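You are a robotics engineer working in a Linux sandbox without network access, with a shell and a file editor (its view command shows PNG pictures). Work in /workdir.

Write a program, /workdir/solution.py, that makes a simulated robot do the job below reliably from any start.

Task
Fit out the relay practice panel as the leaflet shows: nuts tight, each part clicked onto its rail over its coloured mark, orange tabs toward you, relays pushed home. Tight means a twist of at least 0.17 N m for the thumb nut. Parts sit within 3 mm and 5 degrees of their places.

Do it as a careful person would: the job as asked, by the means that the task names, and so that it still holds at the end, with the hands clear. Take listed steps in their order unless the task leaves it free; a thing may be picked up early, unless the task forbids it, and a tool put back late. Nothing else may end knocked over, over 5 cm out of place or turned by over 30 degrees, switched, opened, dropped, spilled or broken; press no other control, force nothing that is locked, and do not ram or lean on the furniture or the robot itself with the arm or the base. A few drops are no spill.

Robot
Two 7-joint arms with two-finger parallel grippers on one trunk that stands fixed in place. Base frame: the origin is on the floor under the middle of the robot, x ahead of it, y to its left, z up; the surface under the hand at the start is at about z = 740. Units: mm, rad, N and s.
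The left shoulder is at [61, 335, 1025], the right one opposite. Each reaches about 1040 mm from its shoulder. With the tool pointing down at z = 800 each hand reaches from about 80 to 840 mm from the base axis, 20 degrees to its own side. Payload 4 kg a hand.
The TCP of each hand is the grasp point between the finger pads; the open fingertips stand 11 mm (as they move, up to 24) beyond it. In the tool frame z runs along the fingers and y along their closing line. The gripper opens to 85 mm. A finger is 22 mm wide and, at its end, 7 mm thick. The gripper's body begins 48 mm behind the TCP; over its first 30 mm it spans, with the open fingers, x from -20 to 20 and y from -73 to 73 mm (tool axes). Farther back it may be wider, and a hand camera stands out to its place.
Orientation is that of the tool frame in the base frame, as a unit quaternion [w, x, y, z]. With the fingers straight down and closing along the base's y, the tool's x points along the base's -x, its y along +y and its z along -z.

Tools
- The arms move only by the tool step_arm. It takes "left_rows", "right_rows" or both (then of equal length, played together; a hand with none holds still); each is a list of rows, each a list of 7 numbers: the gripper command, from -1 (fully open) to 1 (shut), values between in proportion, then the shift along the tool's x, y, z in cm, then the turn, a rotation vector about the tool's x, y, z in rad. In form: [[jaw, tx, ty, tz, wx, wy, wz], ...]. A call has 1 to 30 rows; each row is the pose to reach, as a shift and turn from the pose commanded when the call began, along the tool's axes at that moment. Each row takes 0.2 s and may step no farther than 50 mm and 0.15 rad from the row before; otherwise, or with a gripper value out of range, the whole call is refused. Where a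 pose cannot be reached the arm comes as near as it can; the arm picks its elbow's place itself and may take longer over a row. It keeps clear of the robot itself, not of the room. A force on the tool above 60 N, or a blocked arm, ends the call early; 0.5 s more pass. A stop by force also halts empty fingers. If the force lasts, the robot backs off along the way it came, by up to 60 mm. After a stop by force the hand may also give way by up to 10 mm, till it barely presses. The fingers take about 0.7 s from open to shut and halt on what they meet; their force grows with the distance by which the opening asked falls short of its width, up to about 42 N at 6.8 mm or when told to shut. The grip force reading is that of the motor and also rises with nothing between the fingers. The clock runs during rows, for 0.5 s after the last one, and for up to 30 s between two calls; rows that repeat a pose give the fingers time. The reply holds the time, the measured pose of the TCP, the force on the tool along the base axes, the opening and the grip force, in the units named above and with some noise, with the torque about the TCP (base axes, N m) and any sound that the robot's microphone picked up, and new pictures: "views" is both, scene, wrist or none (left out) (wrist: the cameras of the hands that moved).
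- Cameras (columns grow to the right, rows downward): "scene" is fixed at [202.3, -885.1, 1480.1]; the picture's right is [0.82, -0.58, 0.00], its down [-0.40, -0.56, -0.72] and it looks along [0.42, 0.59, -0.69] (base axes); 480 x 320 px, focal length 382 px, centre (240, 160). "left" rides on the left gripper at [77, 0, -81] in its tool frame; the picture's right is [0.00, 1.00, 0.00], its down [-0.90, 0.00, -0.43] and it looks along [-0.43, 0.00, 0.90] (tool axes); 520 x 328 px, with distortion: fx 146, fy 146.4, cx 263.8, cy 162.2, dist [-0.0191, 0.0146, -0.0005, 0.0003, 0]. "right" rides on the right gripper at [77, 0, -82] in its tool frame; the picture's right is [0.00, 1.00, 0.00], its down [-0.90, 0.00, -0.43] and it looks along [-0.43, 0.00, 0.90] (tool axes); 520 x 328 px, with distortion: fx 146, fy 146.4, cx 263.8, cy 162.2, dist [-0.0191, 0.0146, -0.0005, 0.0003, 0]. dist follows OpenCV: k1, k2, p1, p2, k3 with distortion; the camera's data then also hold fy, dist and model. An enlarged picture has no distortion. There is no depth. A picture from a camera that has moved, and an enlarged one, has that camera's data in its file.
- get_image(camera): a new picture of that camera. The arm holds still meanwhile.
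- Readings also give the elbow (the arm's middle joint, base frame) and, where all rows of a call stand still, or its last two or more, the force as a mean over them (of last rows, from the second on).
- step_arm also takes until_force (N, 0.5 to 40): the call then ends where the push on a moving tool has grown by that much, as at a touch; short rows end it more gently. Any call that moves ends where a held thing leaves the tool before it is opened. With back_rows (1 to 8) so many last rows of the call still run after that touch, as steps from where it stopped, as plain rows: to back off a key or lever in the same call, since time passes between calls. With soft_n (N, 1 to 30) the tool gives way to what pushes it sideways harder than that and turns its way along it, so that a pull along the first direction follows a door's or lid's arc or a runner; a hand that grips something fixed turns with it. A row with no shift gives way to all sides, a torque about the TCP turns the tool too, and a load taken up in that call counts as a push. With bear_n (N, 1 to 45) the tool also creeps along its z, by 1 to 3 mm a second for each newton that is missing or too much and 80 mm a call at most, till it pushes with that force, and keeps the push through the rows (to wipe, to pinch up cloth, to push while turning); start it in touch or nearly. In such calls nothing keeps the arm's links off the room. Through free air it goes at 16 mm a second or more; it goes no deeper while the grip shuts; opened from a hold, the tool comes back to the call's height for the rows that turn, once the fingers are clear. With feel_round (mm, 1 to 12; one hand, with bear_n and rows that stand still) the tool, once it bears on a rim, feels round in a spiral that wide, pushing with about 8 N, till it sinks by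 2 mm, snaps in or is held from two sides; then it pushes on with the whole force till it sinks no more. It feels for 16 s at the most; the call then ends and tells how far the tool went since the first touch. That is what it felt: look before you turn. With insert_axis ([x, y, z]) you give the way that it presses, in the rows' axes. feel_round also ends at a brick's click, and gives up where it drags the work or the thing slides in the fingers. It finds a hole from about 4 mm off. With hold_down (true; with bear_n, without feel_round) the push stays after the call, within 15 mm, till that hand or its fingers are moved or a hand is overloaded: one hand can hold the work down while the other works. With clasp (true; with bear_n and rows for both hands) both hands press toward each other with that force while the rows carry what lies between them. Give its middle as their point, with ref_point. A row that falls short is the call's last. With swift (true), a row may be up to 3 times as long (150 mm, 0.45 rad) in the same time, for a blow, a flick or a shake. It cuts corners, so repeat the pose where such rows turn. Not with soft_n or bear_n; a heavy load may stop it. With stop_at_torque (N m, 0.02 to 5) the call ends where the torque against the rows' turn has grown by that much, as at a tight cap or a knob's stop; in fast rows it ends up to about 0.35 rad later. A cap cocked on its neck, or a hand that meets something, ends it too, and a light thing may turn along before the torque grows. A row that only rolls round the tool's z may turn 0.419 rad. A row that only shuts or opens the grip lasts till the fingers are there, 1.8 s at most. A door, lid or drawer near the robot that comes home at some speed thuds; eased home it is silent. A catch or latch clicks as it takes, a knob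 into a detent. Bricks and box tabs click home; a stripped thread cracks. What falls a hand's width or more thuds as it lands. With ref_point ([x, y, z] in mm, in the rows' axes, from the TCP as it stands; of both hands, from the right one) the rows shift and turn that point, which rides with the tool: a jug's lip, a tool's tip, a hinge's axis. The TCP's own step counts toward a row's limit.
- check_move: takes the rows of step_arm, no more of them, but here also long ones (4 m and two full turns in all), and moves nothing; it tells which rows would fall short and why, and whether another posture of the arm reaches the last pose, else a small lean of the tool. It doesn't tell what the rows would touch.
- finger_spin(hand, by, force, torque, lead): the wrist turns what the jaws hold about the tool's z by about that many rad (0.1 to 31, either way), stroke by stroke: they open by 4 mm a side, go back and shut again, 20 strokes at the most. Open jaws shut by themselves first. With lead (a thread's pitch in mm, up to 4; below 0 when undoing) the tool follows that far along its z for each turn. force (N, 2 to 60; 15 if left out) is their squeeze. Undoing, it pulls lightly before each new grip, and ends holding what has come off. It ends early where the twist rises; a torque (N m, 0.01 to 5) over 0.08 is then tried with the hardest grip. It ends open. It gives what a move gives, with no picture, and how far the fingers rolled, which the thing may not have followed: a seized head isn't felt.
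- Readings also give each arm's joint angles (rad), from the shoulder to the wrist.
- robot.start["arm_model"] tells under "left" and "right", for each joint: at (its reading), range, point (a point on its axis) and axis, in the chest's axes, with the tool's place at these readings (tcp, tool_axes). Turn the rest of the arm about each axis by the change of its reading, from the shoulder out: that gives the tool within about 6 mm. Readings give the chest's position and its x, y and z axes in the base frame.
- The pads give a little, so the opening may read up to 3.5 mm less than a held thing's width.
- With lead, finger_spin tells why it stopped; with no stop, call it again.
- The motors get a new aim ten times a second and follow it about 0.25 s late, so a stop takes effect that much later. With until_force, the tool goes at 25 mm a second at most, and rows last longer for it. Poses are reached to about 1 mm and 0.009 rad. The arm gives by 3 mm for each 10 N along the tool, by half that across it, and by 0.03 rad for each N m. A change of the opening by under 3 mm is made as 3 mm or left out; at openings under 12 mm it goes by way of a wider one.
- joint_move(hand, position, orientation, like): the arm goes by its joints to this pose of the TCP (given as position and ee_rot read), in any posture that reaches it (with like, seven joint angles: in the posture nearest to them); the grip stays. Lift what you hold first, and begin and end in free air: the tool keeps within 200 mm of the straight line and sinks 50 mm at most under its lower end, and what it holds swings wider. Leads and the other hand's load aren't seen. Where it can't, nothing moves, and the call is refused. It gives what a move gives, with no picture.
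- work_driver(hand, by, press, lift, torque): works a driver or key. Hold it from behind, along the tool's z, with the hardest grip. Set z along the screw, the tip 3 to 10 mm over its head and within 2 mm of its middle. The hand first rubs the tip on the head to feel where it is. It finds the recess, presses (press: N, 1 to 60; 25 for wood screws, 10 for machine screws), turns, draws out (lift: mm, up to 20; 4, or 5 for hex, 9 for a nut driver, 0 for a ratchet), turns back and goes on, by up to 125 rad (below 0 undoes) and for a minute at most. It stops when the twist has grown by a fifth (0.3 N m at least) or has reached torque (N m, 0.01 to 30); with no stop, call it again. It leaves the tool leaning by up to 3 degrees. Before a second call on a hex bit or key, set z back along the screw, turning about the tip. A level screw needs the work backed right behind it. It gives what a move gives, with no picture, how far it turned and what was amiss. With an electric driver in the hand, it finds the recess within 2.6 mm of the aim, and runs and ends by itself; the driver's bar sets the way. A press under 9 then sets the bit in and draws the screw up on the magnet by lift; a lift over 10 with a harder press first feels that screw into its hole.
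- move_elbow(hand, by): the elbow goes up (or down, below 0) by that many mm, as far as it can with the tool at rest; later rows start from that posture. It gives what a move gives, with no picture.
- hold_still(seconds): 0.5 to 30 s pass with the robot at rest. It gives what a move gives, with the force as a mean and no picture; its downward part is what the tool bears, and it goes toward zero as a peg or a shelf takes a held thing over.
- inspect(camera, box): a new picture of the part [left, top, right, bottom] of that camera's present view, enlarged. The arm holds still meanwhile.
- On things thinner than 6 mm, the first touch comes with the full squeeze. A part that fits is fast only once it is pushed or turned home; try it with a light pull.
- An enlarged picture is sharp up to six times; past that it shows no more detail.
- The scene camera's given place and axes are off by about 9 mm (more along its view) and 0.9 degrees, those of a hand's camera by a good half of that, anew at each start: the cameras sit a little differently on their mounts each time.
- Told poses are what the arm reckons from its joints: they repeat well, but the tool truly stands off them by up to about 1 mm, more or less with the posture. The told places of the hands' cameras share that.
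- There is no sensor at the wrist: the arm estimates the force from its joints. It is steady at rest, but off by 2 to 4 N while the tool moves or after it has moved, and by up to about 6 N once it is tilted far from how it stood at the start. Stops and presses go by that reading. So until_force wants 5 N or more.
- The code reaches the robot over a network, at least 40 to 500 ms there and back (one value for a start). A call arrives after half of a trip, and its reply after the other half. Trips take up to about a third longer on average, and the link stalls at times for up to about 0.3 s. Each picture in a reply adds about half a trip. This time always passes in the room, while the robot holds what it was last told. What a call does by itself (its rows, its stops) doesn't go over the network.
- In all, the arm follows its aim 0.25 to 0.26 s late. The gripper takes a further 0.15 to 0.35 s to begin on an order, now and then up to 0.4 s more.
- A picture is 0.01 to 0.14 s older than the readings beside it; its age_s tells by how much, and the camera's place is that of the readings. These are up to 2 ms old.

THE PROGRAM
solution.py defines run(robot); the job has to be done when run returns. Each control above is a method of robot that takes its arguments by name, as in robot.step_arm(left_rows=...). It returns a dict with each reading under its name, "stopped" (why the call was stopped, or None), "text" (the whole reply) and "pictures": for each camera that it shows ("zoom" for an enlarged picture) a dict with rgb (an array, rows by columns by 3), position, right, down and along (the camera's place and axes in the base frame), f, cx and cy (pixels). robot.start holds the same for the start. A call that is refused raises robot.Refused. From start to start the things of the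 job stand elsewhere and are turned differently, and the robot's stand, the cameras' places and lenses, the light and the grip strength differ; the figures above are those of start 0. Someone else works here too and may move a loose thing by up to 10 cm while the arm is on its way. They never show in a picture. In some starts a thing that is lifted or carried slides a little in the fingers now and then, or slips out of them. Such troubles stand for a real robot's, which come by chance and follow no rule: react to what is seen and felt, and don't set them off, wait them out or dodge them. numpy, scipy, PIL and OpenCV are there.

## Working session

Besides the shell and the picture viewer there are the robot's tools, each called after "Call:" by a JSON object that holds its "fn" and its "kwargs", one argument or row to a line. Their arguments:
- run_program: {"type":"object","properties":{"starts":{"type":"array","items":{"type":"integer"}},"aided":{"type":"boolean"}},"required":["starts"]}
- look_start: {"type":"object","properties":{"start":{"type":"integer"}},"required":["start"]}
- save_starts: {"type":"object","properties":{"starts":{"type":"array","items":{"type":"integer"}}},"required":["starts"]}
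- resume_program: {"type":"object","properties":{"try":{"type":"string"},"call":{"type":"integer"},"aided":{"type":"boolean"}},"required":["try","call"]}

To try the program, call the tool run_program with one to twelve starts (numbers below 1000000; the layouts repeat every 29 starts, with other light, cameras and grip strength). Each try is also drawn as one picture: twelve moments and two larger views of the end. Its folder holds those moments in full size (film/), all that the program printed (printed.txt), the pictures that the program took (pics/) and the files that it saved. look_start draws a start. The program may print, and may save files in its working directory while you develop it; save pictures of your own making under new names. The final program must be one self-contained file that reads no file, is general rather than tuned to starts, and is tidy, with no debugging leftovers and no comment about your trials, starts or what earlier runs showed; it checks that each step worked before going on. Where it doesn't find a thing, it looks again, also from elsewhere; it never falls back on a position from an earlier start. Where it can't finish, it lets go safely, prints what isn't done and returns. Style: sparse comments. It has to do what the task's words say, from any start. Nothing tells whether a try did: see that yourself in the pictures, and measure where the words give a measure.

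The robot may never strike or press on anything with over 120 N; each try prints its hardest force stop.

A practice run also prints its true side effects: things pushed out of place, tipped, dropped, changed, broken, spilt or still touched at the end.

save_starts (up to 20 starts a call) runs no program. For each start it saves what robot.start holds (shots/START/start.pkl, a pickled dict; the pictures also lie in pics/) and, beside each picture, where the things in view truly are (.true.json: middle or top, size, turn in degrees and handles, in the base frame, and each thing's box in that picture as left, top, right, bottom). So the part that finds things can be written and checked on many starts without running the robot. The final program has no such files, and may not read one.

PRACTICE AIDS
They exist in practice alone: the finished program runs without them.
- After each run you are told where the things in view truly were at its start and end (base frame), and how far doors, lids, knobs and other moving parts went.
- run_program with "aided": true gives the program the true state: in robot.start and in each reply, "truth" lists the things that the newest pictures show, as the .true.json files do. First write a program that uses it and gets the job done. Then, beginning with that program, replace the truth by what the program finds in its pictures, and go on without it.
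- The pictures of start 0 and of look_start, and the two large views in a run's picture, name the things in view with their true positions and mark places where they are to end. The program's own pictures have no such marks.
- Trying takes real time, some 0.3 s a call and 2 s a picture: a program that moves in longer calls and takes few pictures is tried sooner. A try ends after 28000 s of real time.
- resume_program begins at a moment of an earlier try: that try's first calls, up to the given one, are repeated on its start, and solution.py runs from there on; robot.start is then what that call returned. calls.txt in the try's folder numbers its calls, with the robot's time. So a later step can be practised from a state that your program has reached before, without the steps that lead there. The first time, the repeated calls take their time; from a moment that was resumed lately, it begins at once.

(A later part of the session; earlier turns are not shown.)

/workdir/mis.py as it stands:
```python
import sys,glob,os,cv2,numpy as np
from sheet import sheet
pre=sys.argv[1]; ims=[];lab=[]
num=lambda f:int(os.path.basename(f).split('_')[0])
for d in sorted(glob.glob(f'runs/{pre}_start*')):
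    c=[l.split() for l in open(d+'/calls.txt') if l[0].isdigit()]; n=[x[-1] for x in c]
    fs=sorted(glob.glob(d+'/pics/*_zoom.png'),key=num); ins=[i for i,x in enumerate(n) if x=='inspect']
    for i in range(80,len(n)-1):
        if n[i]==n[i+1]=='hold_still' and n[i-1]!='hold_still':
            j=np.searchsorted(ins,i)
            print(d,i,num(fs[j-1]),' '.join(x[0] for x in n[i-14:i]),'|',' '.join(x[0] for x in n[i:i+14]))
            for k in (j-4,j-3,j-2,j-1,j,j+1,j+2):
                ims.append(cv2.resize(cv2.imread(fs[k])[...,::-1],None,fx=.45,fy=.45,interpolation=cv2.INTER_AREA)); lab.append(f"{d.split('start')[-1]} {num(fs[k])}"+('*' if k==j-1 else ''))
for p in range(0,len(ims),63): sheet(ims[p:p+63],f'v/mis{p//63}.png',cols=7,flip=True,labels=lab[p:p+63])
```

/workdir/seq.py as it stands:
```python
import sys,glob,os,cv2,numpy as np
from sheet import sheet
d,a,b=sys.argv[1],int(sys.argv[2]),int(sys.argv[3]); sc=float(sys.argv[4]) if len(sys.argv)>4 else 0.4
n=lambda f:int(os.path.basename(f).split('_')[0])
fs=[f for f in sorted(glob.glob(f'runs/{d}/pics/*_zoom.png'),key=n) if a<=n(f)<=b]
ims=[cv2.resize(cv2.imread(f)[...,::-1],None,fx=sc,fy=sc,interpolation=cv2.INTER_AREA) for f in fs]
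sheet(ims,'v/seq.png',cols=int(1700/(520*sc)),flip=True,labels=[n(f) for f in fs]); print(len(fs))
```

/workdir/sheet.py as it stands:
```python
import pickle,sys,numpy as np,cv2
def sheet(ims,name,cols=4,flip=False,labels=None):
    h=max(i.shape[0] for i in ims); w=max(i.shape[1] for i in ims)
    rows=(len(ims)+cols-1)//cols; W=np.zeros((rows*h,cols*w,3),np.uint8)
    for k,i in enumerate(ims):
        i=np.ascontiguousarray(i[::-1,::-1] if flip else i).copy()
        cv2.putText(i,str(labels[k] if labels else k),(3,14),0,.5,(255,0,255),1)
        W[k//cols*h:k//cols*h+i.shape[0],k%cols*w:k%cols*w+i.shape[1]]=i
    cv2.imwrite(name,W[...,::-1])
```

Call:
{"fn": "run_program", "kwargs": {
  "starts": [87,88,90,91,92,93,94,124,125,136]
}}

```text
start 87: the program ran to its end; ended at 2762 s after 1171 calls; force stops 0; side effects: none; picture: runs/036_start87/film.png
truly, at the start (base frame, mm): perforated plate middle [524.0, -74.0, 760.0], turned 12.0 degrees; mounting rail middle [597.0, 98.0, 760.0], turned -2.0 degrees; mounting rail middle [600.0, 167.0, 760.0], turned -2.0 degrees; thumb nut middle [516.0, 390.0, 749.0], turned 127.0 degrees; thumb nut middle [548.0, 307.0, 749.0], turned 28.0 degrees; thumb nut middle [699.0, 19.0, 749.0], turned -180.0 degrees; thumb nut middle [479.0, 271.0, 749.0], turned 16.0 degrees; wide black relay base middle [746.0, -584.0, 754.0], turned -25.0 degrees; narrow black relay base middle [743.0, -59.0, 751.0], turned -164.0 degrees; grey relay base middle [493.0, -503.0, 754.0], turned 59.0 degrees; blue relay base middle [443.0, -403.0, 751.0], turned 127.0 degrees; circuit breaker middle [664.0, 266.0, 778.0], turned -80.0 degrees; earth bar middle [691.0, 349.0, 748.0], turned -58.0 degrees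; grey terminal block middle [471.0, -297.0, 746.0], turned 85.0 degrees; blue terminal block middle [823.0, -378.0, 746.0], turned -180.0 degrees; red terminal block middle [673.0, -307.0, 746.0], turned 82.0 degrees
truly, at the end (base frame, mm): perforated plate middle [535.0, -97.0, 760.0], turned -88.0 degrees; mounting rail middle [582.0, -95.0, 767.0], turned 92.0 degrees; mounting rail middle [488.0, -99.0, 767.0], turned -88.0 degrees; thumb nut middle [578.0, 13.0, 773.0], turned -23.0 degrees; thumb nut middle [484.0, 9.0, 773.0], turned 93.0 degrees; thumb nut middle [492.0, -207.0, 773.0], turned -128.0 degrees; thumb nut middle [586.0, -203.0, 773.0], turned -84.0 degrees; wide black relay base middle [486.0, -120.0, 777.0], turned -88.0 degrees; narrow black relay base middle [483.0, -31.0, 777.0], turned -88.0 degrees; grey relay base middle [488.0, -167.0, 777.0], turned -88.0 degrees; blue relay base middle [484.0, -74.0, 777.0], turned -88.0 degrees; circuit breaker middle [580.0, -25.0, 801.0], turned -88.0 degrees; earth bar middle [585.0, -161.0, 782.0], turned -88.0 degrees; grey terminal block middle [582.0, -89.0, 786.0], turned -88.0 degrees; blue terminal block middle [583.0, -115.0, 786.0], turned 92.0 degrees; red terminal block middle [581.0, -76.0, 786.0], turned 92.0 degrees
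The panel is fitted out.

start 88: the program ran to its end; ended at 2225 s after 1093 calls; force stops 0; side effects: none; picture: runs/036_start88/film.png
truly, at the start (base frame, mm): perforated plate middle [574.0, -39.0, 760.0], turned -89.0 degrees; mounting rail middle [603.0, 152.0, 760.0], turned -7.0 degrees; mounting rail middle [611.0, 222.0, 760.0], turned -7.0 degrees; thumb nut middle [434.0, 205.0, 749.0], turned -16.0 degrees; thumb nut middle [404.0, 334.0, 749.0], turned 103.0 degrees; thumb nut middle [482.0, 299.0, 749.0], turned -114.0 degrees; thumb nut middle [578.0, 472.0, 749.0], turned 159.0 degrees; wide black relay base middle [665.0, -552.0, 754.0], turned 128.0 degrees; narrow black relay base middle [500.0, -241.0, 751.0], turned 42.0 degrees; grey relay base middle [848.0, -448.0, 754.0], turned -160.0 degrees; blue relay base middle [446.0, -544.0, 751.0], turned 4.0 degrees; circuit breaker middle [713.0, 323.0, 778.0], turned -67.0 degrees; earth bar middle [587.0, 333.0, 748.0], turned -151.0 degrees; grey terminal block middle [672.0, -218.0, 746.0], turned 61.0 degrees; blue terminal block middle [407.0, -108.0, 746.0], turned 15.0 degrees; red terminal block middle [492.0, -406.0, 746.0], turned -77.0 degrees
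truly, at the end (base frame, mm): perforated plate middle [573.0, -39.0, 760.0], turned -90.0 degrees; mounting rail middle [621.0, -39.0, 767.0], turned -90.0 degrees; mounting rail middle [526.0, -40.0, 767.0], turned 91.0 degrees; thumb nut middle [621.0, -147.0, 773.0], turned 84.0 degrees; thumb nut middle [526.0, 68.0, 773.0], turned -91.0 degrees; thumb nut middle [527.0, -148.0, 773.0], turned -24.0 degrees; thumb nut middle [620.0, 69.0, 773.0], turned -159.0 degrees; wide black relay base middle [523.0, -61.0, 777.0], turned -90.0 degrees; narrow black relay base middle [523.0, 28.0, 777.0], turned -90.0 degrees; grey relay base middle [524.0, -108.0, 777.0], turned -89.0 degrees; blue relay base middle [523.0, -15.0, 777.0], turned -90.0 degrees; circuit breaker middle [620.0, 31.0, 801.0], turned -90.0 degrees; earth bar middle [621.0, -105.0, 782.0], turned 90.0 degrees; grey terminal block middle [620.0, -33.0, 786.0], turned -90.0 degrees; blue terminal block middle [620.0, -59.0, 786.0], turned -89.0 degrees; red terminal block middle [620.0, -20.0, 786.0], turned -90.0 degrees
The panel is fitted out.

start 90: the program ran to its end; ended at 516 s after 347 calls; force stops 0; side effects: none; picture: runs/036_start90/film.png
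truly, at the start (base frame, mm): perforated plate middle [505.0, -6.0, 760.0], turned -94.0 degrees; mounting rail middle [492.0, 203.0, 760.0], turned -9.0 degrees; mounting rail middle [503.0, 272.0, 760.0], turned -9.0 degrees; thumb nut middle [334.0, 420.0, 749.0], turned -169.0 degrees; thumb nut middle [317.0, 522.0, 749.0], turned 29.0 degrees; thumb nut middle [352.0, 277.0, 749.0], turned -157.0 degrees; thumb nut middle [504.0, 432.0, 749.0], turned 41.0 degrees; wide black relay base middle [346.0, -129.0, 754.0], turned -15.0 degrees; narrow black relay base middle [568.0, -202.0, 751.0], turned 108.0 degrees; grey relay base middle [388.0, -468.0, 754.0], turned 149.0 degrees; blue relay base middle [420.0, -224.0, 751.0], turned -176.0 degrees; circuit breaker middle [534.0, 350.0, 778.0], turned -88.0 degrees; earth bar middle [598.0, 410.0, 748.0], turned -92.0 degrees; grey terminal block middle [635.0, -186.0, 746.0], turned -29.0 degrees; blue terminal block middle [552.0, -475.0, 746.0], turned 11.0 degrees; red terminal block middle [395.0, -331.0, 746.0], turned -14.0 degrees
truly, at the end (base frame, mm): perforated plate middle [505.0, -6.0, 760.0], turned -94.0 degrees; mounting rail middle [458.0, -3.0, 767.0], turned -94.0 degrees; mounting rail middle [552.0, -9.0, 767.0], turned 86.0 degrees; thumb nut middle [334.0, 420.0, 749.0], turned -169.0 degrees; thumb nut middle [559.0, 99.0, 779.0], turned -39.0 degrees; thumb nut middle [352.0, 277.0, 749.0], turned -157.0 degrees; thumb nut middle [504.0, 432.0, 749.0], turned 41.0 degrees; wide black relay base middle [346.0, -129.0, 754.0], turned -15.0 degrees; narrow black relay base middle [568.0, -202.0, 751.0], turned 108.0 degrees; grey relay base middle [388.0, -468.0, 754.0],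 turned 149.0 degrees; blue relay base middle [420.0, -224.0, 751.0], turned -176.0 degrees; circuit breaker middle [534.0, 350.0, 778.0], turned -88.0 degrees; earth bar middle [598.0, 410.0, 748.0], turned -92.0 degrees; grey terminal block middle [635.0, -186.0, 746.0], turned -29.0 degrees; blue terminal block middle [552.0, -475.0, 746.0], turned 11.0 degrees; red terminal block middle [395.0, -331.0, 746.0], turned -14.0 degrees
Stopped: the left hand met something. Not done: fit the thumb nut; fit the thumb nut; fit the thumb nut; fit the thumb nut; fit the circuit breaker; fit the earth bar; fit the red block; fit the grey block; fit the grey block; fit the blue block; fit the narrow black base; fit the blue base; fit the wide black base; fit the grey base; fit the clear relay; fit the clear relay; fit the amber relay; fit the timer; turn the orange tabs toward the robot

start 91: the program ran to its end; ended at 2457 s after 1104 calls; force stops 0; side effects: none; picture: runs/036_start91/film.png
truly, at the start (base frame, mm): perforated plate middle [480.0, 90.0, 760.0], turned -90.0 degrees; mounting rail middle [498.0, 300.0, 760.0], turned 2.0 degrees; mounting rail middle [496.0, 370.0, 760.0], turned 2.0 degrees; thumb nut middle [368.0, 248.0, 749.0], turned 77.0 degrees; thumb nut middle [682.0, 340.0, 749.0], turned 56.0 degrees; thumb nut middle [425.0, 542.0, 749.0], turned 160.0 degrees; thumb nut middle [294.0, 491.0, 749.0], turned 41.0 degrees; wide black relay base middle [392.0, -416.0, 754.0], turned -160.0 degrees; narrow black relay base middle [414.0, -99.0, 751.0], turned 144.0 degrees; grey relay base middle [384.0, -302.0, 754.0], turned -81.0 degrees; blue relay base middle [618.0, -198.0, 751.0], turned -69.0 degrees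; circuit breaker middle [562.0, 467.0, 778.0], turned -100.0 degrees; earth bar middle [448.0, 463.0, 748.0], turned 72.0 degrees; grey terminal block middle [338.0, -124.0, 746.0], turned -3.0 degrees; blue terminal block middle [330.0, -201.0, 746.0], turned 179.0 degrees; red terminal block middle [304.0, -289.0, 746.0], turned -18.0 degrees
truly, at the end (base frame, mm): perforated plate middle [479.0, 91.0, 760.0], turned -90.0 degrees; mounting rail middle [526.0, 91.0, 767.0], turned -90.0 degrees; mounting rail middle [433.0, 91.0, 767.0], turned -90.0 degrees; thumb nut middle [432.0, -17.0, 773.0], turned 105.0 degrees; thumb nut middle [526.0, -17.0, 773.0], turned -140.0 degrees; thumb nut middle [527.0, 199.0, 773.0], turned 107.0 degrees; thumb nut middle [433.0, 199.0, 773.0], turned -86.0 degrees; wide black relay base middle [429.0, 70.0, 777.0], turned -90.0 degrees; narrow black relay base middle [430.0, 159.0, 777.0], turned -91.0 degrees; grey relay base middle [429.0, 23.0, 777.0], turned -90.0 degrees; blue relay base middle [429.0, 116.0, 777.0], turned -90.0 degrees; circuit breaker middle [527.0, 161.0, 801.0], turned -90.0 degrees; earth bar middle [526.0, 25.0, 782.0], turned -90.0 degrees; grey terminal block middle [526.0, 97.0, 786.0], turned 90.0 degrees; blue terminal block middle [526.0, 71.0, 786.0], turned -90.0 degrees; red terminal block middle [526.0, 110.0, 786.0], turned 90.0 degrees
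The panel is fitted out.

start 92: the program ran to its end; ended at 2489 s after 1267 calls; force stops 0; side effects: none; picture: runs/036_start92/film.png
truly, at the start (base frame, mm): perforated plate middle [478.0, -25.0, 760.0], turned -89.0 degrees; mounting rail middle [478.0, 179.0, 760.0], turned -12.0 degrees; mounting rail middle [493.0, 247.0, 760.0], turned -12.0 degrees; thumb nut middle [691.0, 303.0, 749.0], turned 153.0 degrees; thumb nut middle [462.0, 454.0, 749.0], turned -170.0 degrees; thumb nut middle [521.0, 508.0, 749.0], turned -77.0 degrees; thumb nut middle [314.0, 219.0, 749.0], turned 24.0 degrees; wide black relay base middle [323.0, -107.0, 754.0], turned 162.0 degrees; narrow black relay base middle [307.0, 78.0, 751.0], turned -32.0 degrees; grey relay base middle [322.0, -384.0, 754.0], turned -3.0 degrees; blue relay base middle [343.0, -504.0, 751.0], turned 164.0 degrees; circuit breaker middle [593.0, 378.0, 778.0], turned -104.0 degrees; earth bar middle [357.0, 499.0, 748.0], turned 94.0 degrees; grey terminal block middle [572.0, -323.0, 746.0], turned 49.0 degrees; blue terminal block middle [400.0, -397.0, 746.0], turned 24.0 degrees; red terminal block middle [368.0, -204.0, 746.0], turned -167.0 degrees
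truly, at the end (base frame, mm): perforated plate middle [479.0, -28.0, 760.0], turned -89.0 degrees; mounting rail middle [432.0, -28.0, 767.0], turned 91.0 degrees; mounting rail middle [526.0, -27.0, 767.0], turned 91.0 degrees; thumb nut middle [433.0, -137.0, 773.0], turned 45.0 degrees; thumb nut middle [524.0, 81.0, 773.0], turned -42.0 degrees; thumb nut middle [527.0, -135.0, 773.0], turned 139.0 degrees; thumb nut middle [430.0, 79.0, 773.0], turned -117.0 degrees; wide black relay base middle [429.0, -50.0, 777.0], turned -90.0 degrees; narrow black relay base middle [428.0, 39.0, 777.0], turned -89.0 degrees; grey relay base middle [429.0, -97.0, 777.0], turned -89.0 degrees; blue relay base middle [428.0, -4.0, 777.0], turned -89.0 degrees; circuit breaker middle [525.0, 43.0, 801.0], turned -89.0 degrees; earth bar middle [526.0, -93.0, 782.0], turned -90.0 degrees; grey terminal block middle [526.0, -34.0, 786.0], turned -89.0 degrees; blue terminal block middle [526.0, -47.0, 786.0], turned 90.0 degrees; red terminal block middle [525.0, -8.0, 786.0], turned 91.0 degrees
The panel is fitted out.

start 93: the program ran to its end; ended at 2268 s after 1114 calls; force stops 0; side effects: none; picture: runs/036_start93/film.png
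truly, at the start (base frame, mm): perforated plate middle [630.0, -101.0, 760.0], turned -87.0 degrees; mounting rail middle [635.0, 91.0, 760.0], turned -2.0 degrees; mounting rail middle [637.0, 161.0, 760.0], turned -2.0 degrees; thumb nut middle [797.0, 84.0, 749.0], turned -72.0 degrees; thumb nut middle [608.0, 443.0, 749.0], turned 48.0 degrees; thumb nut middle [505.0, 246.0, 749.0], turned 10.0 degrees; thumb nut middle [490.0, 13.0, 749.0], turned -11.0 degrees; wide black relay base middle [479.0, -192.0, 754.0], turned 17.0 degrees; narrow black relay base middle [519.0, -280.0, 754.0], turned -102.0 degrees; grey relay base middle [649.0, -579.0, 754.0], turned -146.0 degrees; blue relay base middle [538.0, -338.0, 754.0], turned -74.0 degrees; circuit breaker middle [649.0, 284.0, 778.0], turned -60.0 degrees; earth bar middle [743.0, 282.0, 748.0], turned -137.0 degrees; grey terminal block middle [743.0, -288.0, 746.0], turned -57.0 degrees; blue terminal block middle [790.0, -367.0, 746.0], turned -113.0 degrees; red terminal block middle [566.0, -441.0, 746.0], turned 131.0 degrees
truly, at the end (base frame, mm): perforated plate middle [629.0, -100.0, 760.0], turned -88.0 degrees; mounting rail middle [677.0, -98.0, 767.0], turned 92.0 degrees; mounting rail middle [582.0, -101.0, 767.0], turned 92.0 degrees; thumb nut middle [586.0, -209.0, 773.0], turned -101.0 degrees; thumb nut middle [672.0, 10.0, 773.0], turned -22.0 degrees; thumb nut middle [578.0, 6.0, 773.0], turned -84.0 degrees; thumb nut middle [680.0, -206.0, 773.0], turned -143.0 degrees; wide black relay base middle [580.0, -123.0, 777.0], turned -88.0 degrees; narrow black relay base middle [577.0, -34.0, 777.0], turned -88.0 degrees; grey relay base middle [582.0, -170.0, 777.0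], turned -88.0 degrees; blue relay base middle [579.0, -77.0, 777.0], turned -88.0 degrees; circuit breaker middle [674.0, -28.0, 801.0], turned -88.0 degrees; earth bar middle [679.0, -164.0, 782.0], turned 92.0 degrees; grey terminal block middle [676.0, -91.0, 786.0], turned -88.0 degrees; blue terminal block middle [677.0, -117.0, 786.0], turned -89.0 degrees; red terminal block middle [676.0, -78.0, 786.0], turned -88.0 degrees
The panel is fitted out.

start 94: the program ran to its end; ended at 2449 s after 1147 calls; force stops 0; side effects: none; picture: runs/036_start94/film.png
truly, at the start (base frame, mm): perforated plate middle [584.0, 78.0, 760.0], turned 98.0 degrees; mounting rail middle [539.0, 298.0, 760.0], turned 6.0 degrees; mounting rail middle [531.0, 367.0, 760.0], turned 6.0 degrees; thumb nut middle [412.0, 563.0, 749.0], turned -125.0 degrees; thumb nut middle [471.0, 454.0, 749.0], turned -5.0 degrees; thumb nut middle [605.0, 592.0, 749.0], turned 114.0 degrees; thumb nut middle [553.0, 610.0, 749.0], turned -44.0 degrees; wide black relay base middle [438.0, -419.0, 754.0], turned -101.0 degrees; narrow black relay base middle [398.0, -82.0, 751.0], turned -13.0 degrees; grey relay base middle [344.0, -196.0, 754.0], turned -1.0 degrees; blue relay base middle [406.0, 85.0, 751.0], turned -123.0 degrees; circuit breaker middle [582.0, 489.0, 778.0], turned -56.0 degrees; earth bar middle [677.0, 463.0, 748.0], turned -5.0 degrees; grey terminal block middle [424.0, 11.0, 746.0], turned 92.0 degrees; blue terminal block middle [745.0, -168.0, 746.0], turned -131.0 degrees; red terminal block middle [660.0, -246.0, 746.0], turned -170.0 degrees
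truly, at the end (base frame, mm): perforated plate middle [580.0, 96.0, 760.0], turned -93.0 degrees; mounting rail middle [626.0, 94.0, 767.0], turned 87.0 degrees; mounting rail middle [532.0, 99.0, 767.0], turned 87.0 degrees; thumb nut middle [620.0, -14.0, 773.0], turned -29.0 degrees; thumb nut middle [526.0, -9.0, 773.0], turned -69.0 degrees; thumb nut middle [539.0, 207.0, 773.0], turned -45.0 degrees; thumb nut middle [633.0, 202.0, 773.0], turned 16.0 degrees; wide black relay base middle [528.0, 78.0, 777.0], turned -93.0 degrees; narrow black relay base middle [534.0, 167.0, 777.0], turned -93.0 degrees; grey relay base middle [526.0, 31.0, 777.0], turned -93.0 degrees; blue relay base middle [531.0, 124.0, 777.0], turned -93.0 degrees; circuit breaker middle [631.0, 164.0, 801.0], turned -93.0 degrees; earth bar middle [623.0, 28.0, 782.0], turned 87.0 degrees; grey terminal block middle [627.0, 100.0, 786.0], turned 87.0 degrees; blue terminal block middle [625.0, 74.0, 786.0], turned -93.0 degrees; red terminal block middle [628.0, 113.0, 786.0], turned 87.0 degrees
The panel is fitted out.

start 124: the program ran to its end; ended at 2346 s after 1135 calls; force stops 0; side effects: none; picture: runs/036_start124/film.png
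truly, at the start (base frame, mm): perforated plate middle [447.0, -76.0, 760.0], turned -178.0 degrees; mounting rail middle [471.0, 114.0, 760.0], turned 21.0 degrees; mounting rail middle [445.0, 179.0, 760.0], turned 21.0 degrees; thumb nut middle [420.0, 375.0, 749.0], turned 78.0 degrees; thumb nut middle [468.0, 372.0, 749.0], turned 171.0 degrees; thumb nut middle [294.0, 186.0, 749.0], turned 59.0 degrees; thumb nut middle [484.0, 438.0, 749.0], turned -97.0 degrees; wide black relay base middle [339.0, -506.0, 754.0], turned 86.0 degrees; narrow black relay base middle [593.0, -478.0, 751.0], turned -4.0 degrees; grey relay base middle [352.0, -237.0, 754.0], turned -116.0 degrees; blue relay base middle [415.0, -376.0, 751.0], turned 158.0 degrees; circuit breaker middle [449.0, 276.0, 778.0], turned -91.0 degrees; earth bar middle [671.0, 203.0, 748.0], turned 113.0 degrees; grey terminal block middle [625.0, -146.0, 746.0], turned 99.0 degrees; blue terminal block middle [331.0, -348.0, 746.0], turned -51.0 degrees; red terminal block middle [661.0, -539.0, 746.0], turned -176.0 degrees
truly, at the end (base frame, mm): perforated plate middle [490.0, -79.0, 760.0], turned -92.0 degrees; mounting rail middle [537.0, -81.0, 767.0], turned 88.0 degrees; mounting rail middle [443.0, -77.0, 767.0], turned 88.0 degrees; thumb nut middle [532.0, -189.0, 773.0], turned 177.0 degrees; thumb nut middle [438.0, -185.0, 773.0], turned 3.0 degrees; thumb nut middle [541.0, 27.0, 773.0], turned -55.0 degrees; thumb nut middle [447.0, 31.0, 773.0], turned 171.0 degrees; wide black relay base middle [439.0, -98.0, 777.0], turned -92.0 degrees; narrow black relay base middle [442.0, -9.0, 777.0], turned -92.0 degrees; grey relay base middle [437.0, -145.0, 777.0], turned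 -93.0 degrees; blue relay base middle [441.0, -52.0, 777.0], turned -92.0 degrees; circuit breaker middle [539.0, -11.0, 801.0], turned -92.0 degrees; earth bar middle [534.0, -147.0, 782.0], turned 88.0 degrees; grey terminal block middle [537.0, -75.0, 786.0], turned 88.0 degrees; blue terminal block middle [536.0, -101.0, 786.0], turned 88.0 degrees; red terminal block middle [537.0, -62.0, 786.0], turned 87.0 degrees
The panel is fitted out.

start 125: the program ran to its end; ended at 2262 s after 1093 calls; force stops 0; side effects: none; picture: runs/036_start125/film.png
truly, at the start (base frame, mm): perforated plate middle [430.0, 74.0, 760.0], turned -169.0 degrees; mounting rail middle [417.0, 250.0, 760.0], turned -2.0 degrees; mounting rail middle [420.0, 320.0, 760.0], turned -2.0 degrees; thumb nut middle [590.0, 530.0, 749.0], turned -153.0 degrees; thumb nut middle [361.0, 478.0, 749.0], turned -18.0 degrees; thumb nut middle [246.0, 137.0, 749.0], turned -119.0 degrees; thumb nut middle [398.0, 409.0, 749.0], turned -50.0 degrees; wide black relay base middle [312.0, -248.0, 754.0], turned 171.0 degrees; narrow black relay base middle [349.0, -130.0, 751.0], turned 65.0 degrees; grey relay base middle [425.0, -457.0, 754.0], turned -179.0 degrees; blue relay base middle [251.0, -253.0, 751.0], turned 14.0 degrees; circuit breaker middle [483.0, 391.0, 778.0], turned -95.0 degrees; earth bar middle [583.0, 260.0, 748.0], turned 172.0 degrees; grey terminal block middle [703.0, -314.0, 746.0], turned -128.0 degrees; blue terminal block middle [258.0, -137.0, 746.0], turned 65.0 degrees; red terminal block middle [590.0, -214.0, 746.0], turned -52.0 degrees
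truly, at the end (base frame, mm): perforated plate middle [423.0, 68.0, 760.0], turned -93.0 degrees; mounting rail middle [470.0, 65.0, 767.0], turned 88.0 degrees; mounting rail middle [376.0, 69.0, 767.0], turned -93.0 degrees; thumb nut middle [475.0, 173.0, 773.0], turned -102.0 degrees; thumb nut middle [381.0, 178.0, 773.0], turned -164.0 degrees; thumb nut middle [371.0, -38.0, 773.0], turned -103.0 degrees; thumb nut middle [465.0, -42.0, 773.0], turned -94.0 degrees; wide black relay base middle [372.0, 49.0, 777.0], turned -92.0 degrees; narrow black relay base middle [377.0, 138.0, 777.0], turned -93.0 degrees; grey relay base middle [370.0, 2.0, 777.0], turned -93.0 degrees; blue relay base middle [375.0, 95.0, 777.0], turned -93.0 degrees; circuit breaker middle [474.0, 135.0, 801.0], turned -93.0 degrees; earth bar middle [467.0, 0.0, 782.0], turned 87.0 degrees; grey terminal block middle [471.0, 72.0, 786.0], turned -92.0 degrees; blue terminal block middle [469.0, 46.0, 786.0], turned -92.0 degrees; red terminal block middle [471.0, 85.0, 786.0], turned 87.0 degrees
The panel is fitted out.

start 136: the program ran to its end; ended at 3007 s after 1405 calls; force stops 0; side effects: kit clear1 is still touched; picture: runs/036_start136/film.png
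truly, at the start (base frame, mm): perforated plate middle [669.0, -40.0, 760.0], turned 89.0 degrees; mounting rail middle [623.0, 143.0, 760.0], turned -3.0 degrees; mounting rail middle [627.0, 213.0, 760.0], turned -3.0 degrees; thumb nut middle [502.0, 376.0, 749.0], turned 22.0 degrees; thumb nut middle [818.0, 307.0, 749.0], turned 42.0 degrees; thumb nut middle [678.0, 408.0, 749.0], turned 96.0 degrees; thumb nut middle [477.0, 279.0, 749.0], turned 83.0 degrees; wide black relay base middle [660.0, -571.0, 754.0], turned -123.0 degrees; narrow black relay base middle [495.0, 1.0, 751.0], turned -144.0 degrees; grey relay base middle [508.0, -309.0, 754.0], turned 78.0 degrees; blue relay base middle [769.0, -550.0, 751.0], turned -17.0 degrees; circuit breaker middle [717.0, 300.0, 778.0], turned -115.0 degrees; earth bar middle [582.0, 321.0, 748.0], turned 161.0 degrees; grey terminal block middle [500.0, -415.0, 746.0], turned -166.0 degrees; blue terminal block middle [738.0, -303.0, 746.0], turned -173.0 degrees; red terminal block middle [821.0, -400.0, 746.0], turned 133.0 degrees
truly, at the end (base frame, mm): perforated plate middle [655.0, -42.0, 760.0], turned 94.0 degrees; mounting rail middle [607.0, -44.0, 767.0], turned -86.0 degrees; mounting rail middle [702.0, -39.0, 767.0], turned -86.0 degrees; thumb nut middle [600.0, 63.0, 773.0], turned -57.0 degrees; thumb nut middle [709.0, -146.0, 773.0], turned 93.0 degrees; thumb nut middle [616.0, -153.0, 773.0], turned 41.0 degrees; thumb nut middle [693.0, 70.0, 773.0], turned -20.0 degrees; wide black relay base middle [703.0, -17.0, 777.0], turned 94.0 degrees; narrow black relay base middle [709.0, -106.0, 777.0], turned 94.0 degrees; grey relay base middle [699.0, 30.0, 777.0], turned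 94.0 degrees; blue relay base middle [706.0, -63.0, 777.0], turned 94.0 degrees; circuit breaker middle [613.0, -115.0, 801.0], turned 94.0 degrees; earth bar middle [603.0, 21.0, 782.0], turned -86.0 degrees; grey terminal block middle [608.0, -52.0, 786.0], turned -86.0 degrees; blue terminal block middle [606.0, -26.0, 786.0], turned -86.0 degrees; red terminal block middle [609.0, -65.0, 786.0], turned -85.0 degrees
Stopped: the clear relay is not to be seen. Not done: fit the clear relay; fit the amber relay; fit the timer; turn the orange tabs toward the robot
```

```bash
cd /workdir; python3 seq.py 036_start90 235 330 0.55 && sed -n 200,347p runs/036_start90/calls.txt | awk '{printf "%s %s %s;",$1,$2,substr($4,1,4)}'
```

```text
25
200 334.7 step;201 336.8 step;202 337.0 insp;203 337.3 insp;204 339.0 step;205 340.1 step;206 342.4 step;207 343.7 step;208 345.7 step;209 345.9 insp;210 346.3 insp;211 348.0 step;212 348.1 insp;213 357.1 step;214 359.0 step;215 359.2 insp;216 360.7 step;217 360.9 insp;218 363.5 step;219 364.8 step;220 366.5 step;221 367.8 step;222 370.1 step;223 370.2 insp;224 373.5 step;225 373.7 insp;226 374.1 insp;227 375.7 step;228 377.7 step;229 377.9 insp;230 378.3 insp;231 379.7 step;232 380.8 step;233 382.8 step;234 384.3 step;235 386.3 step;236 386.5 insp;237 386.9 insp;238 388.4 step;239 388.5 insp;240 388.9 insp;241 390.4 step;242 391.7 step;243 393.1 step;244 394.3 hold;245 395.4 hold;246 397.1 step;247 398.5 step;248 398.6 insp;249 399.0 insp;250 400.4 step;251 401.7 step;252 403.1 step;253 404.2 hold;254 405.4 hold;255 407.1 step;256 408.4 step;257 408.6 insp;258 409.0 insp;259 410.5 step;260 411.8 step;261 413.1 step;262 414.3 hold;263 415.4 hold;264 417.3 step;265 418.6 step;266 418.8 insp;267 419.2 insp;268 420.6 step;269 421.9 step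;270 423.2 step;271 424.4 hold;272 425.5 hold;273 427.4 step;274 428.8 step;275 428.9 insp;276 429.3 insp;277 430.7 step;278 432.0 step;279 433.3 step;280 434.4 hold;281 435.6 hold;282 437.6 step;283 438.9 step;284 439.1 insp;285 439.5 insp;286 440.9 step;287 442.2 step;288 443.5 step;289 444.7 hold;290 445.9 hold;291 447.6 step;292 448.9 step;293 449.1 insp;294 449.5 insp;295 450.9 step;296 452.1 step;297 453.5 step;298 454.6 hold;299 455.8 hold;300 457.8 step;301 459.2 step;302 459.4 insp;303 459.8 insp;304 461.2 step;305 462.5 step;306 463.8 step;307 465.0 hold;308 466.1 hold;309 467.8 step;310 469.2 step;311 469.4 insp;312 469.7 insp;313 471.1 step;314 472.4 step;315 473.7 step;316 474.9 hold;317 476.1 hold;318 477.8 step;319 479.1 step;320 479.3 insp;321 479.7 insp;322 480.9 step;323 482.1 step;324 483.6 step;325 484.8 hold;326 485.9 hold;327 487.8 step;328 489.1 step;329 489.3 insp;330 489.7 insp;331 491.1 step;332 492.4 step;333 493.7 step;334 494.9 hold;335 496.1 hold;336 497.8 step;337 499.1 step;338 499.3 insp;339 499.7 insp;340 501.1 step;341 502.4 step;342 503.7 step;343 504.9 hold;344 506.0 hold;345 507.7 step;346 513.5 step;347 515.5 join;
```

View /workdir/v/seq.png

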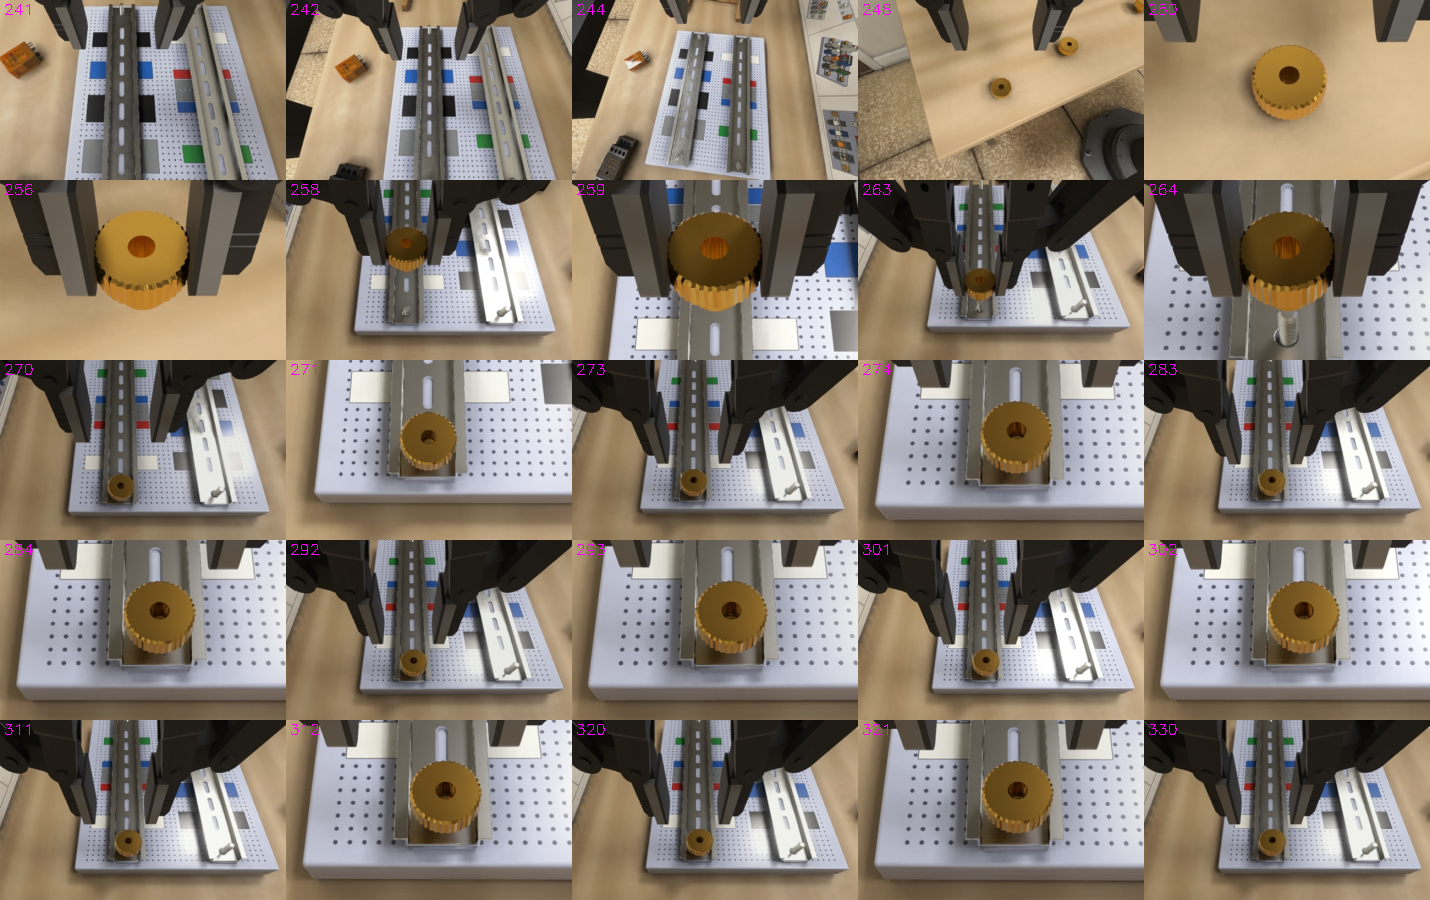

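View /workdir/runs/036_start90/film.png

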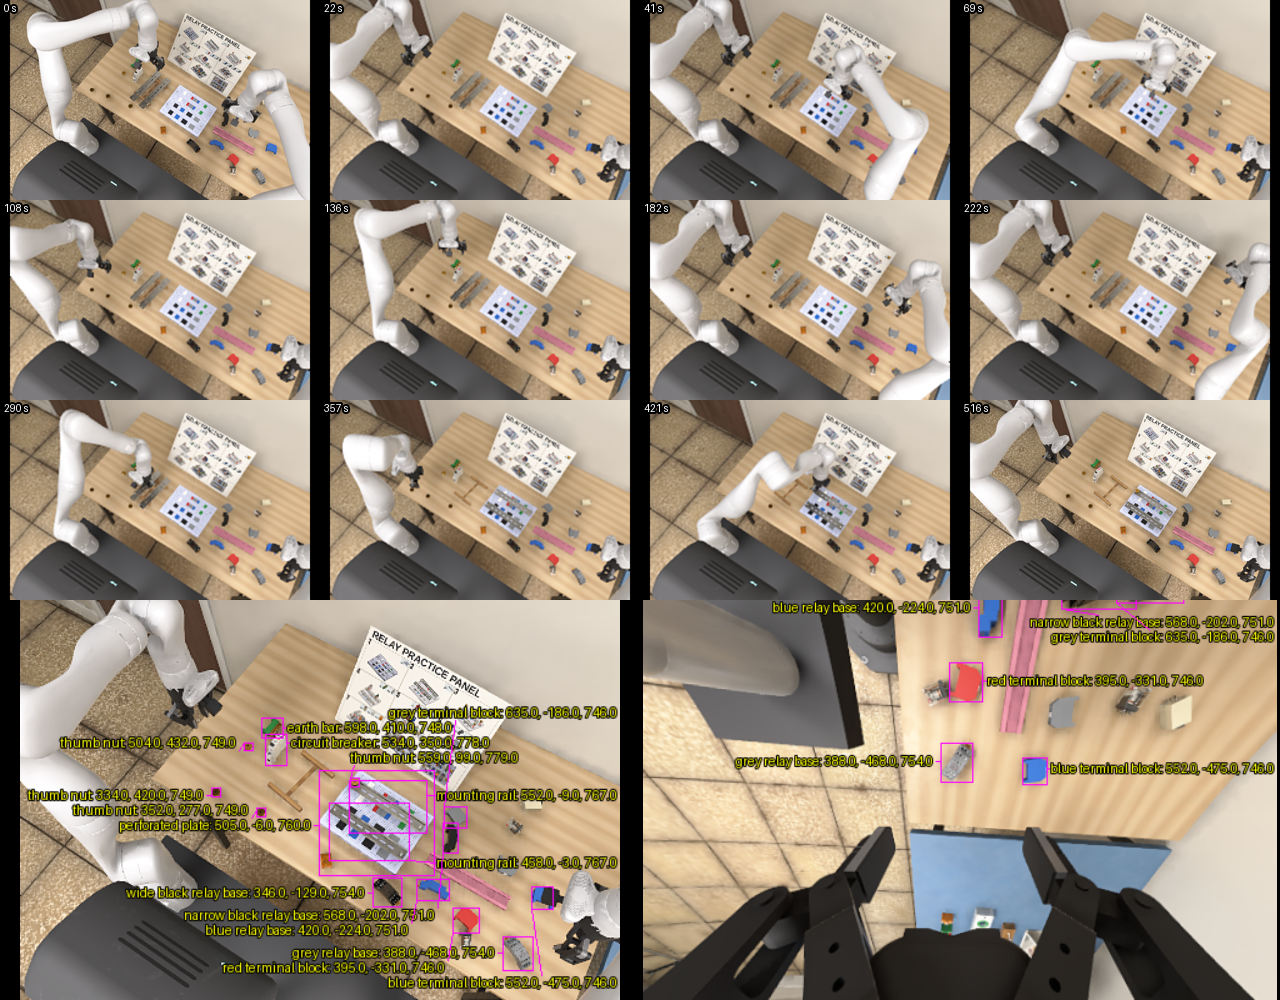

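```bash
cd /workdir && python3 mis.py 036 | grep -v start90
```

```text
runs/036_start124 837 891 s s s i i s i s j s s i s i | h h s s i s s i s i s i s s
runs/036_start136 320 357 s s i i s s i s i i s s s s | h h s s s s s s s s s s j s
runs/036_start136 1051 1110 i i s i s j s s i s i s s s | h h s s s s i s i s s i s i
runs/036_start87 396 442 i i s s s f s s s i s i s i | h h s s i s i s i s i s i s
runs/036_start87 993 1047 i s i s j s i s i s s s s s | h h s s s i s i s i s i s iTraceback (most recent call last):
  File "/workdir/mis.py", line 13, in <module>
    ims.append(cv2.resize(cv2.imread(fs[k])[...,::-1],None,fx=.45,fy=.45,interpolation=cv2.INTER_AREA)); lab.append(f"{d.split('start')[-1]} {num(fs[k])}"+('*' if k==j-1 else ''))
                                     ~~^^^
IndexError: list index out of range
```

View /workdir/runs/036_start136/film.png

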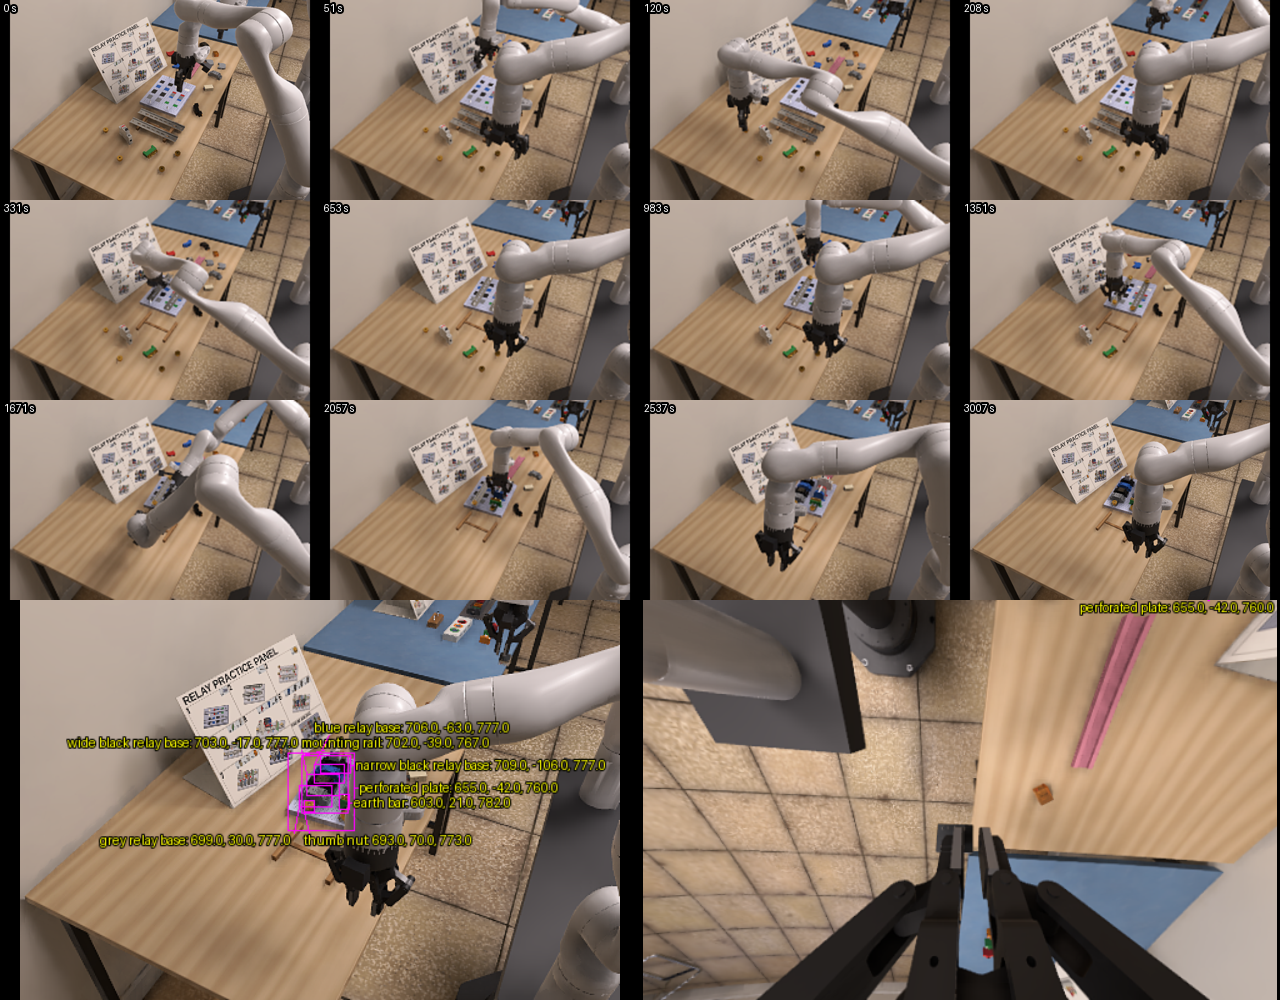

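```bash
cd /workdir && python3 seq.py 036_start136 1098 1180 0.5 && sed -n 1035,1075p runs/036_start136/calls.txt | awk '{printf "%s %s %s;",$1,$2,substr($4,1,4)}'; for n in 1108 1110; do cat runs/036_start136/pics/${n}_zoom.json | tr -d ' \n' | cut -c1-300; echo; done; ls runs/036_start136/pics | grep -v json | awk -F_ '$1>1104 && $1<1125' | tr '\n' ' '
```

```text
42
1035 2435.3 step;1036 2437.1 step;1037 2439.1 step;1038 2440.0 insp;1039 2440.6 insp;1040 2443.5 step;1041 2443.8 insp;1042 2448.1 step;1043 2450.4 join;1044 2457.4 step;1045 2459.4 step;1046 2459.8 insp;1047 2461.5 step;1048 2461.8 insp;1049 2464.4 step;1050 2465.8 step;1051 2468.0 step;1052 2469.3 hold;1053 2470.6 hold;1054 2472.2 step;1055 2474.6 step;1056 2482.0 step;1057 2485.8 step;1058 2486.1 insp;1059 2488.1 step;1060 2488.4 insp;1061 2491.8 step;1062 2495.7 step;1063 2496.0 insp;1064 2497.8 step;1065 2498.2 insp;1066 2503.0 step;1067 2503.3 insp;1068 2505.5 step;1069 2505.8 insp;1070 2512.5 step;1071 2515.6 step;1072 2515.9 insp;1073 2517.8 step;1074 2518.2 insp;1075 2523.5 step;{"position":[788.1,-397.8,861.5],"right":[-0.2735,0.9619,0.0048],"down":[0.2915,0.0782,0.9533],"along":[0.9166,0.2622,-0.3018],"f":238.2,"cx":250.4,"cy":248.7,"age_s":0.04}

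{"position":[788.0,-398.0,807.2],"right":[-0.2731,0.962,0.0045],"down":[0.2911,0.0781,0.9535],"along":[0.9169,0.2618,-0.3014],"f":733.2,"cx":221.2,"cy":200.9,"age_s":0.032}

1108_zoom.png 1110_zoom.png 1120_zoom.png 1122_zoom.png 
```

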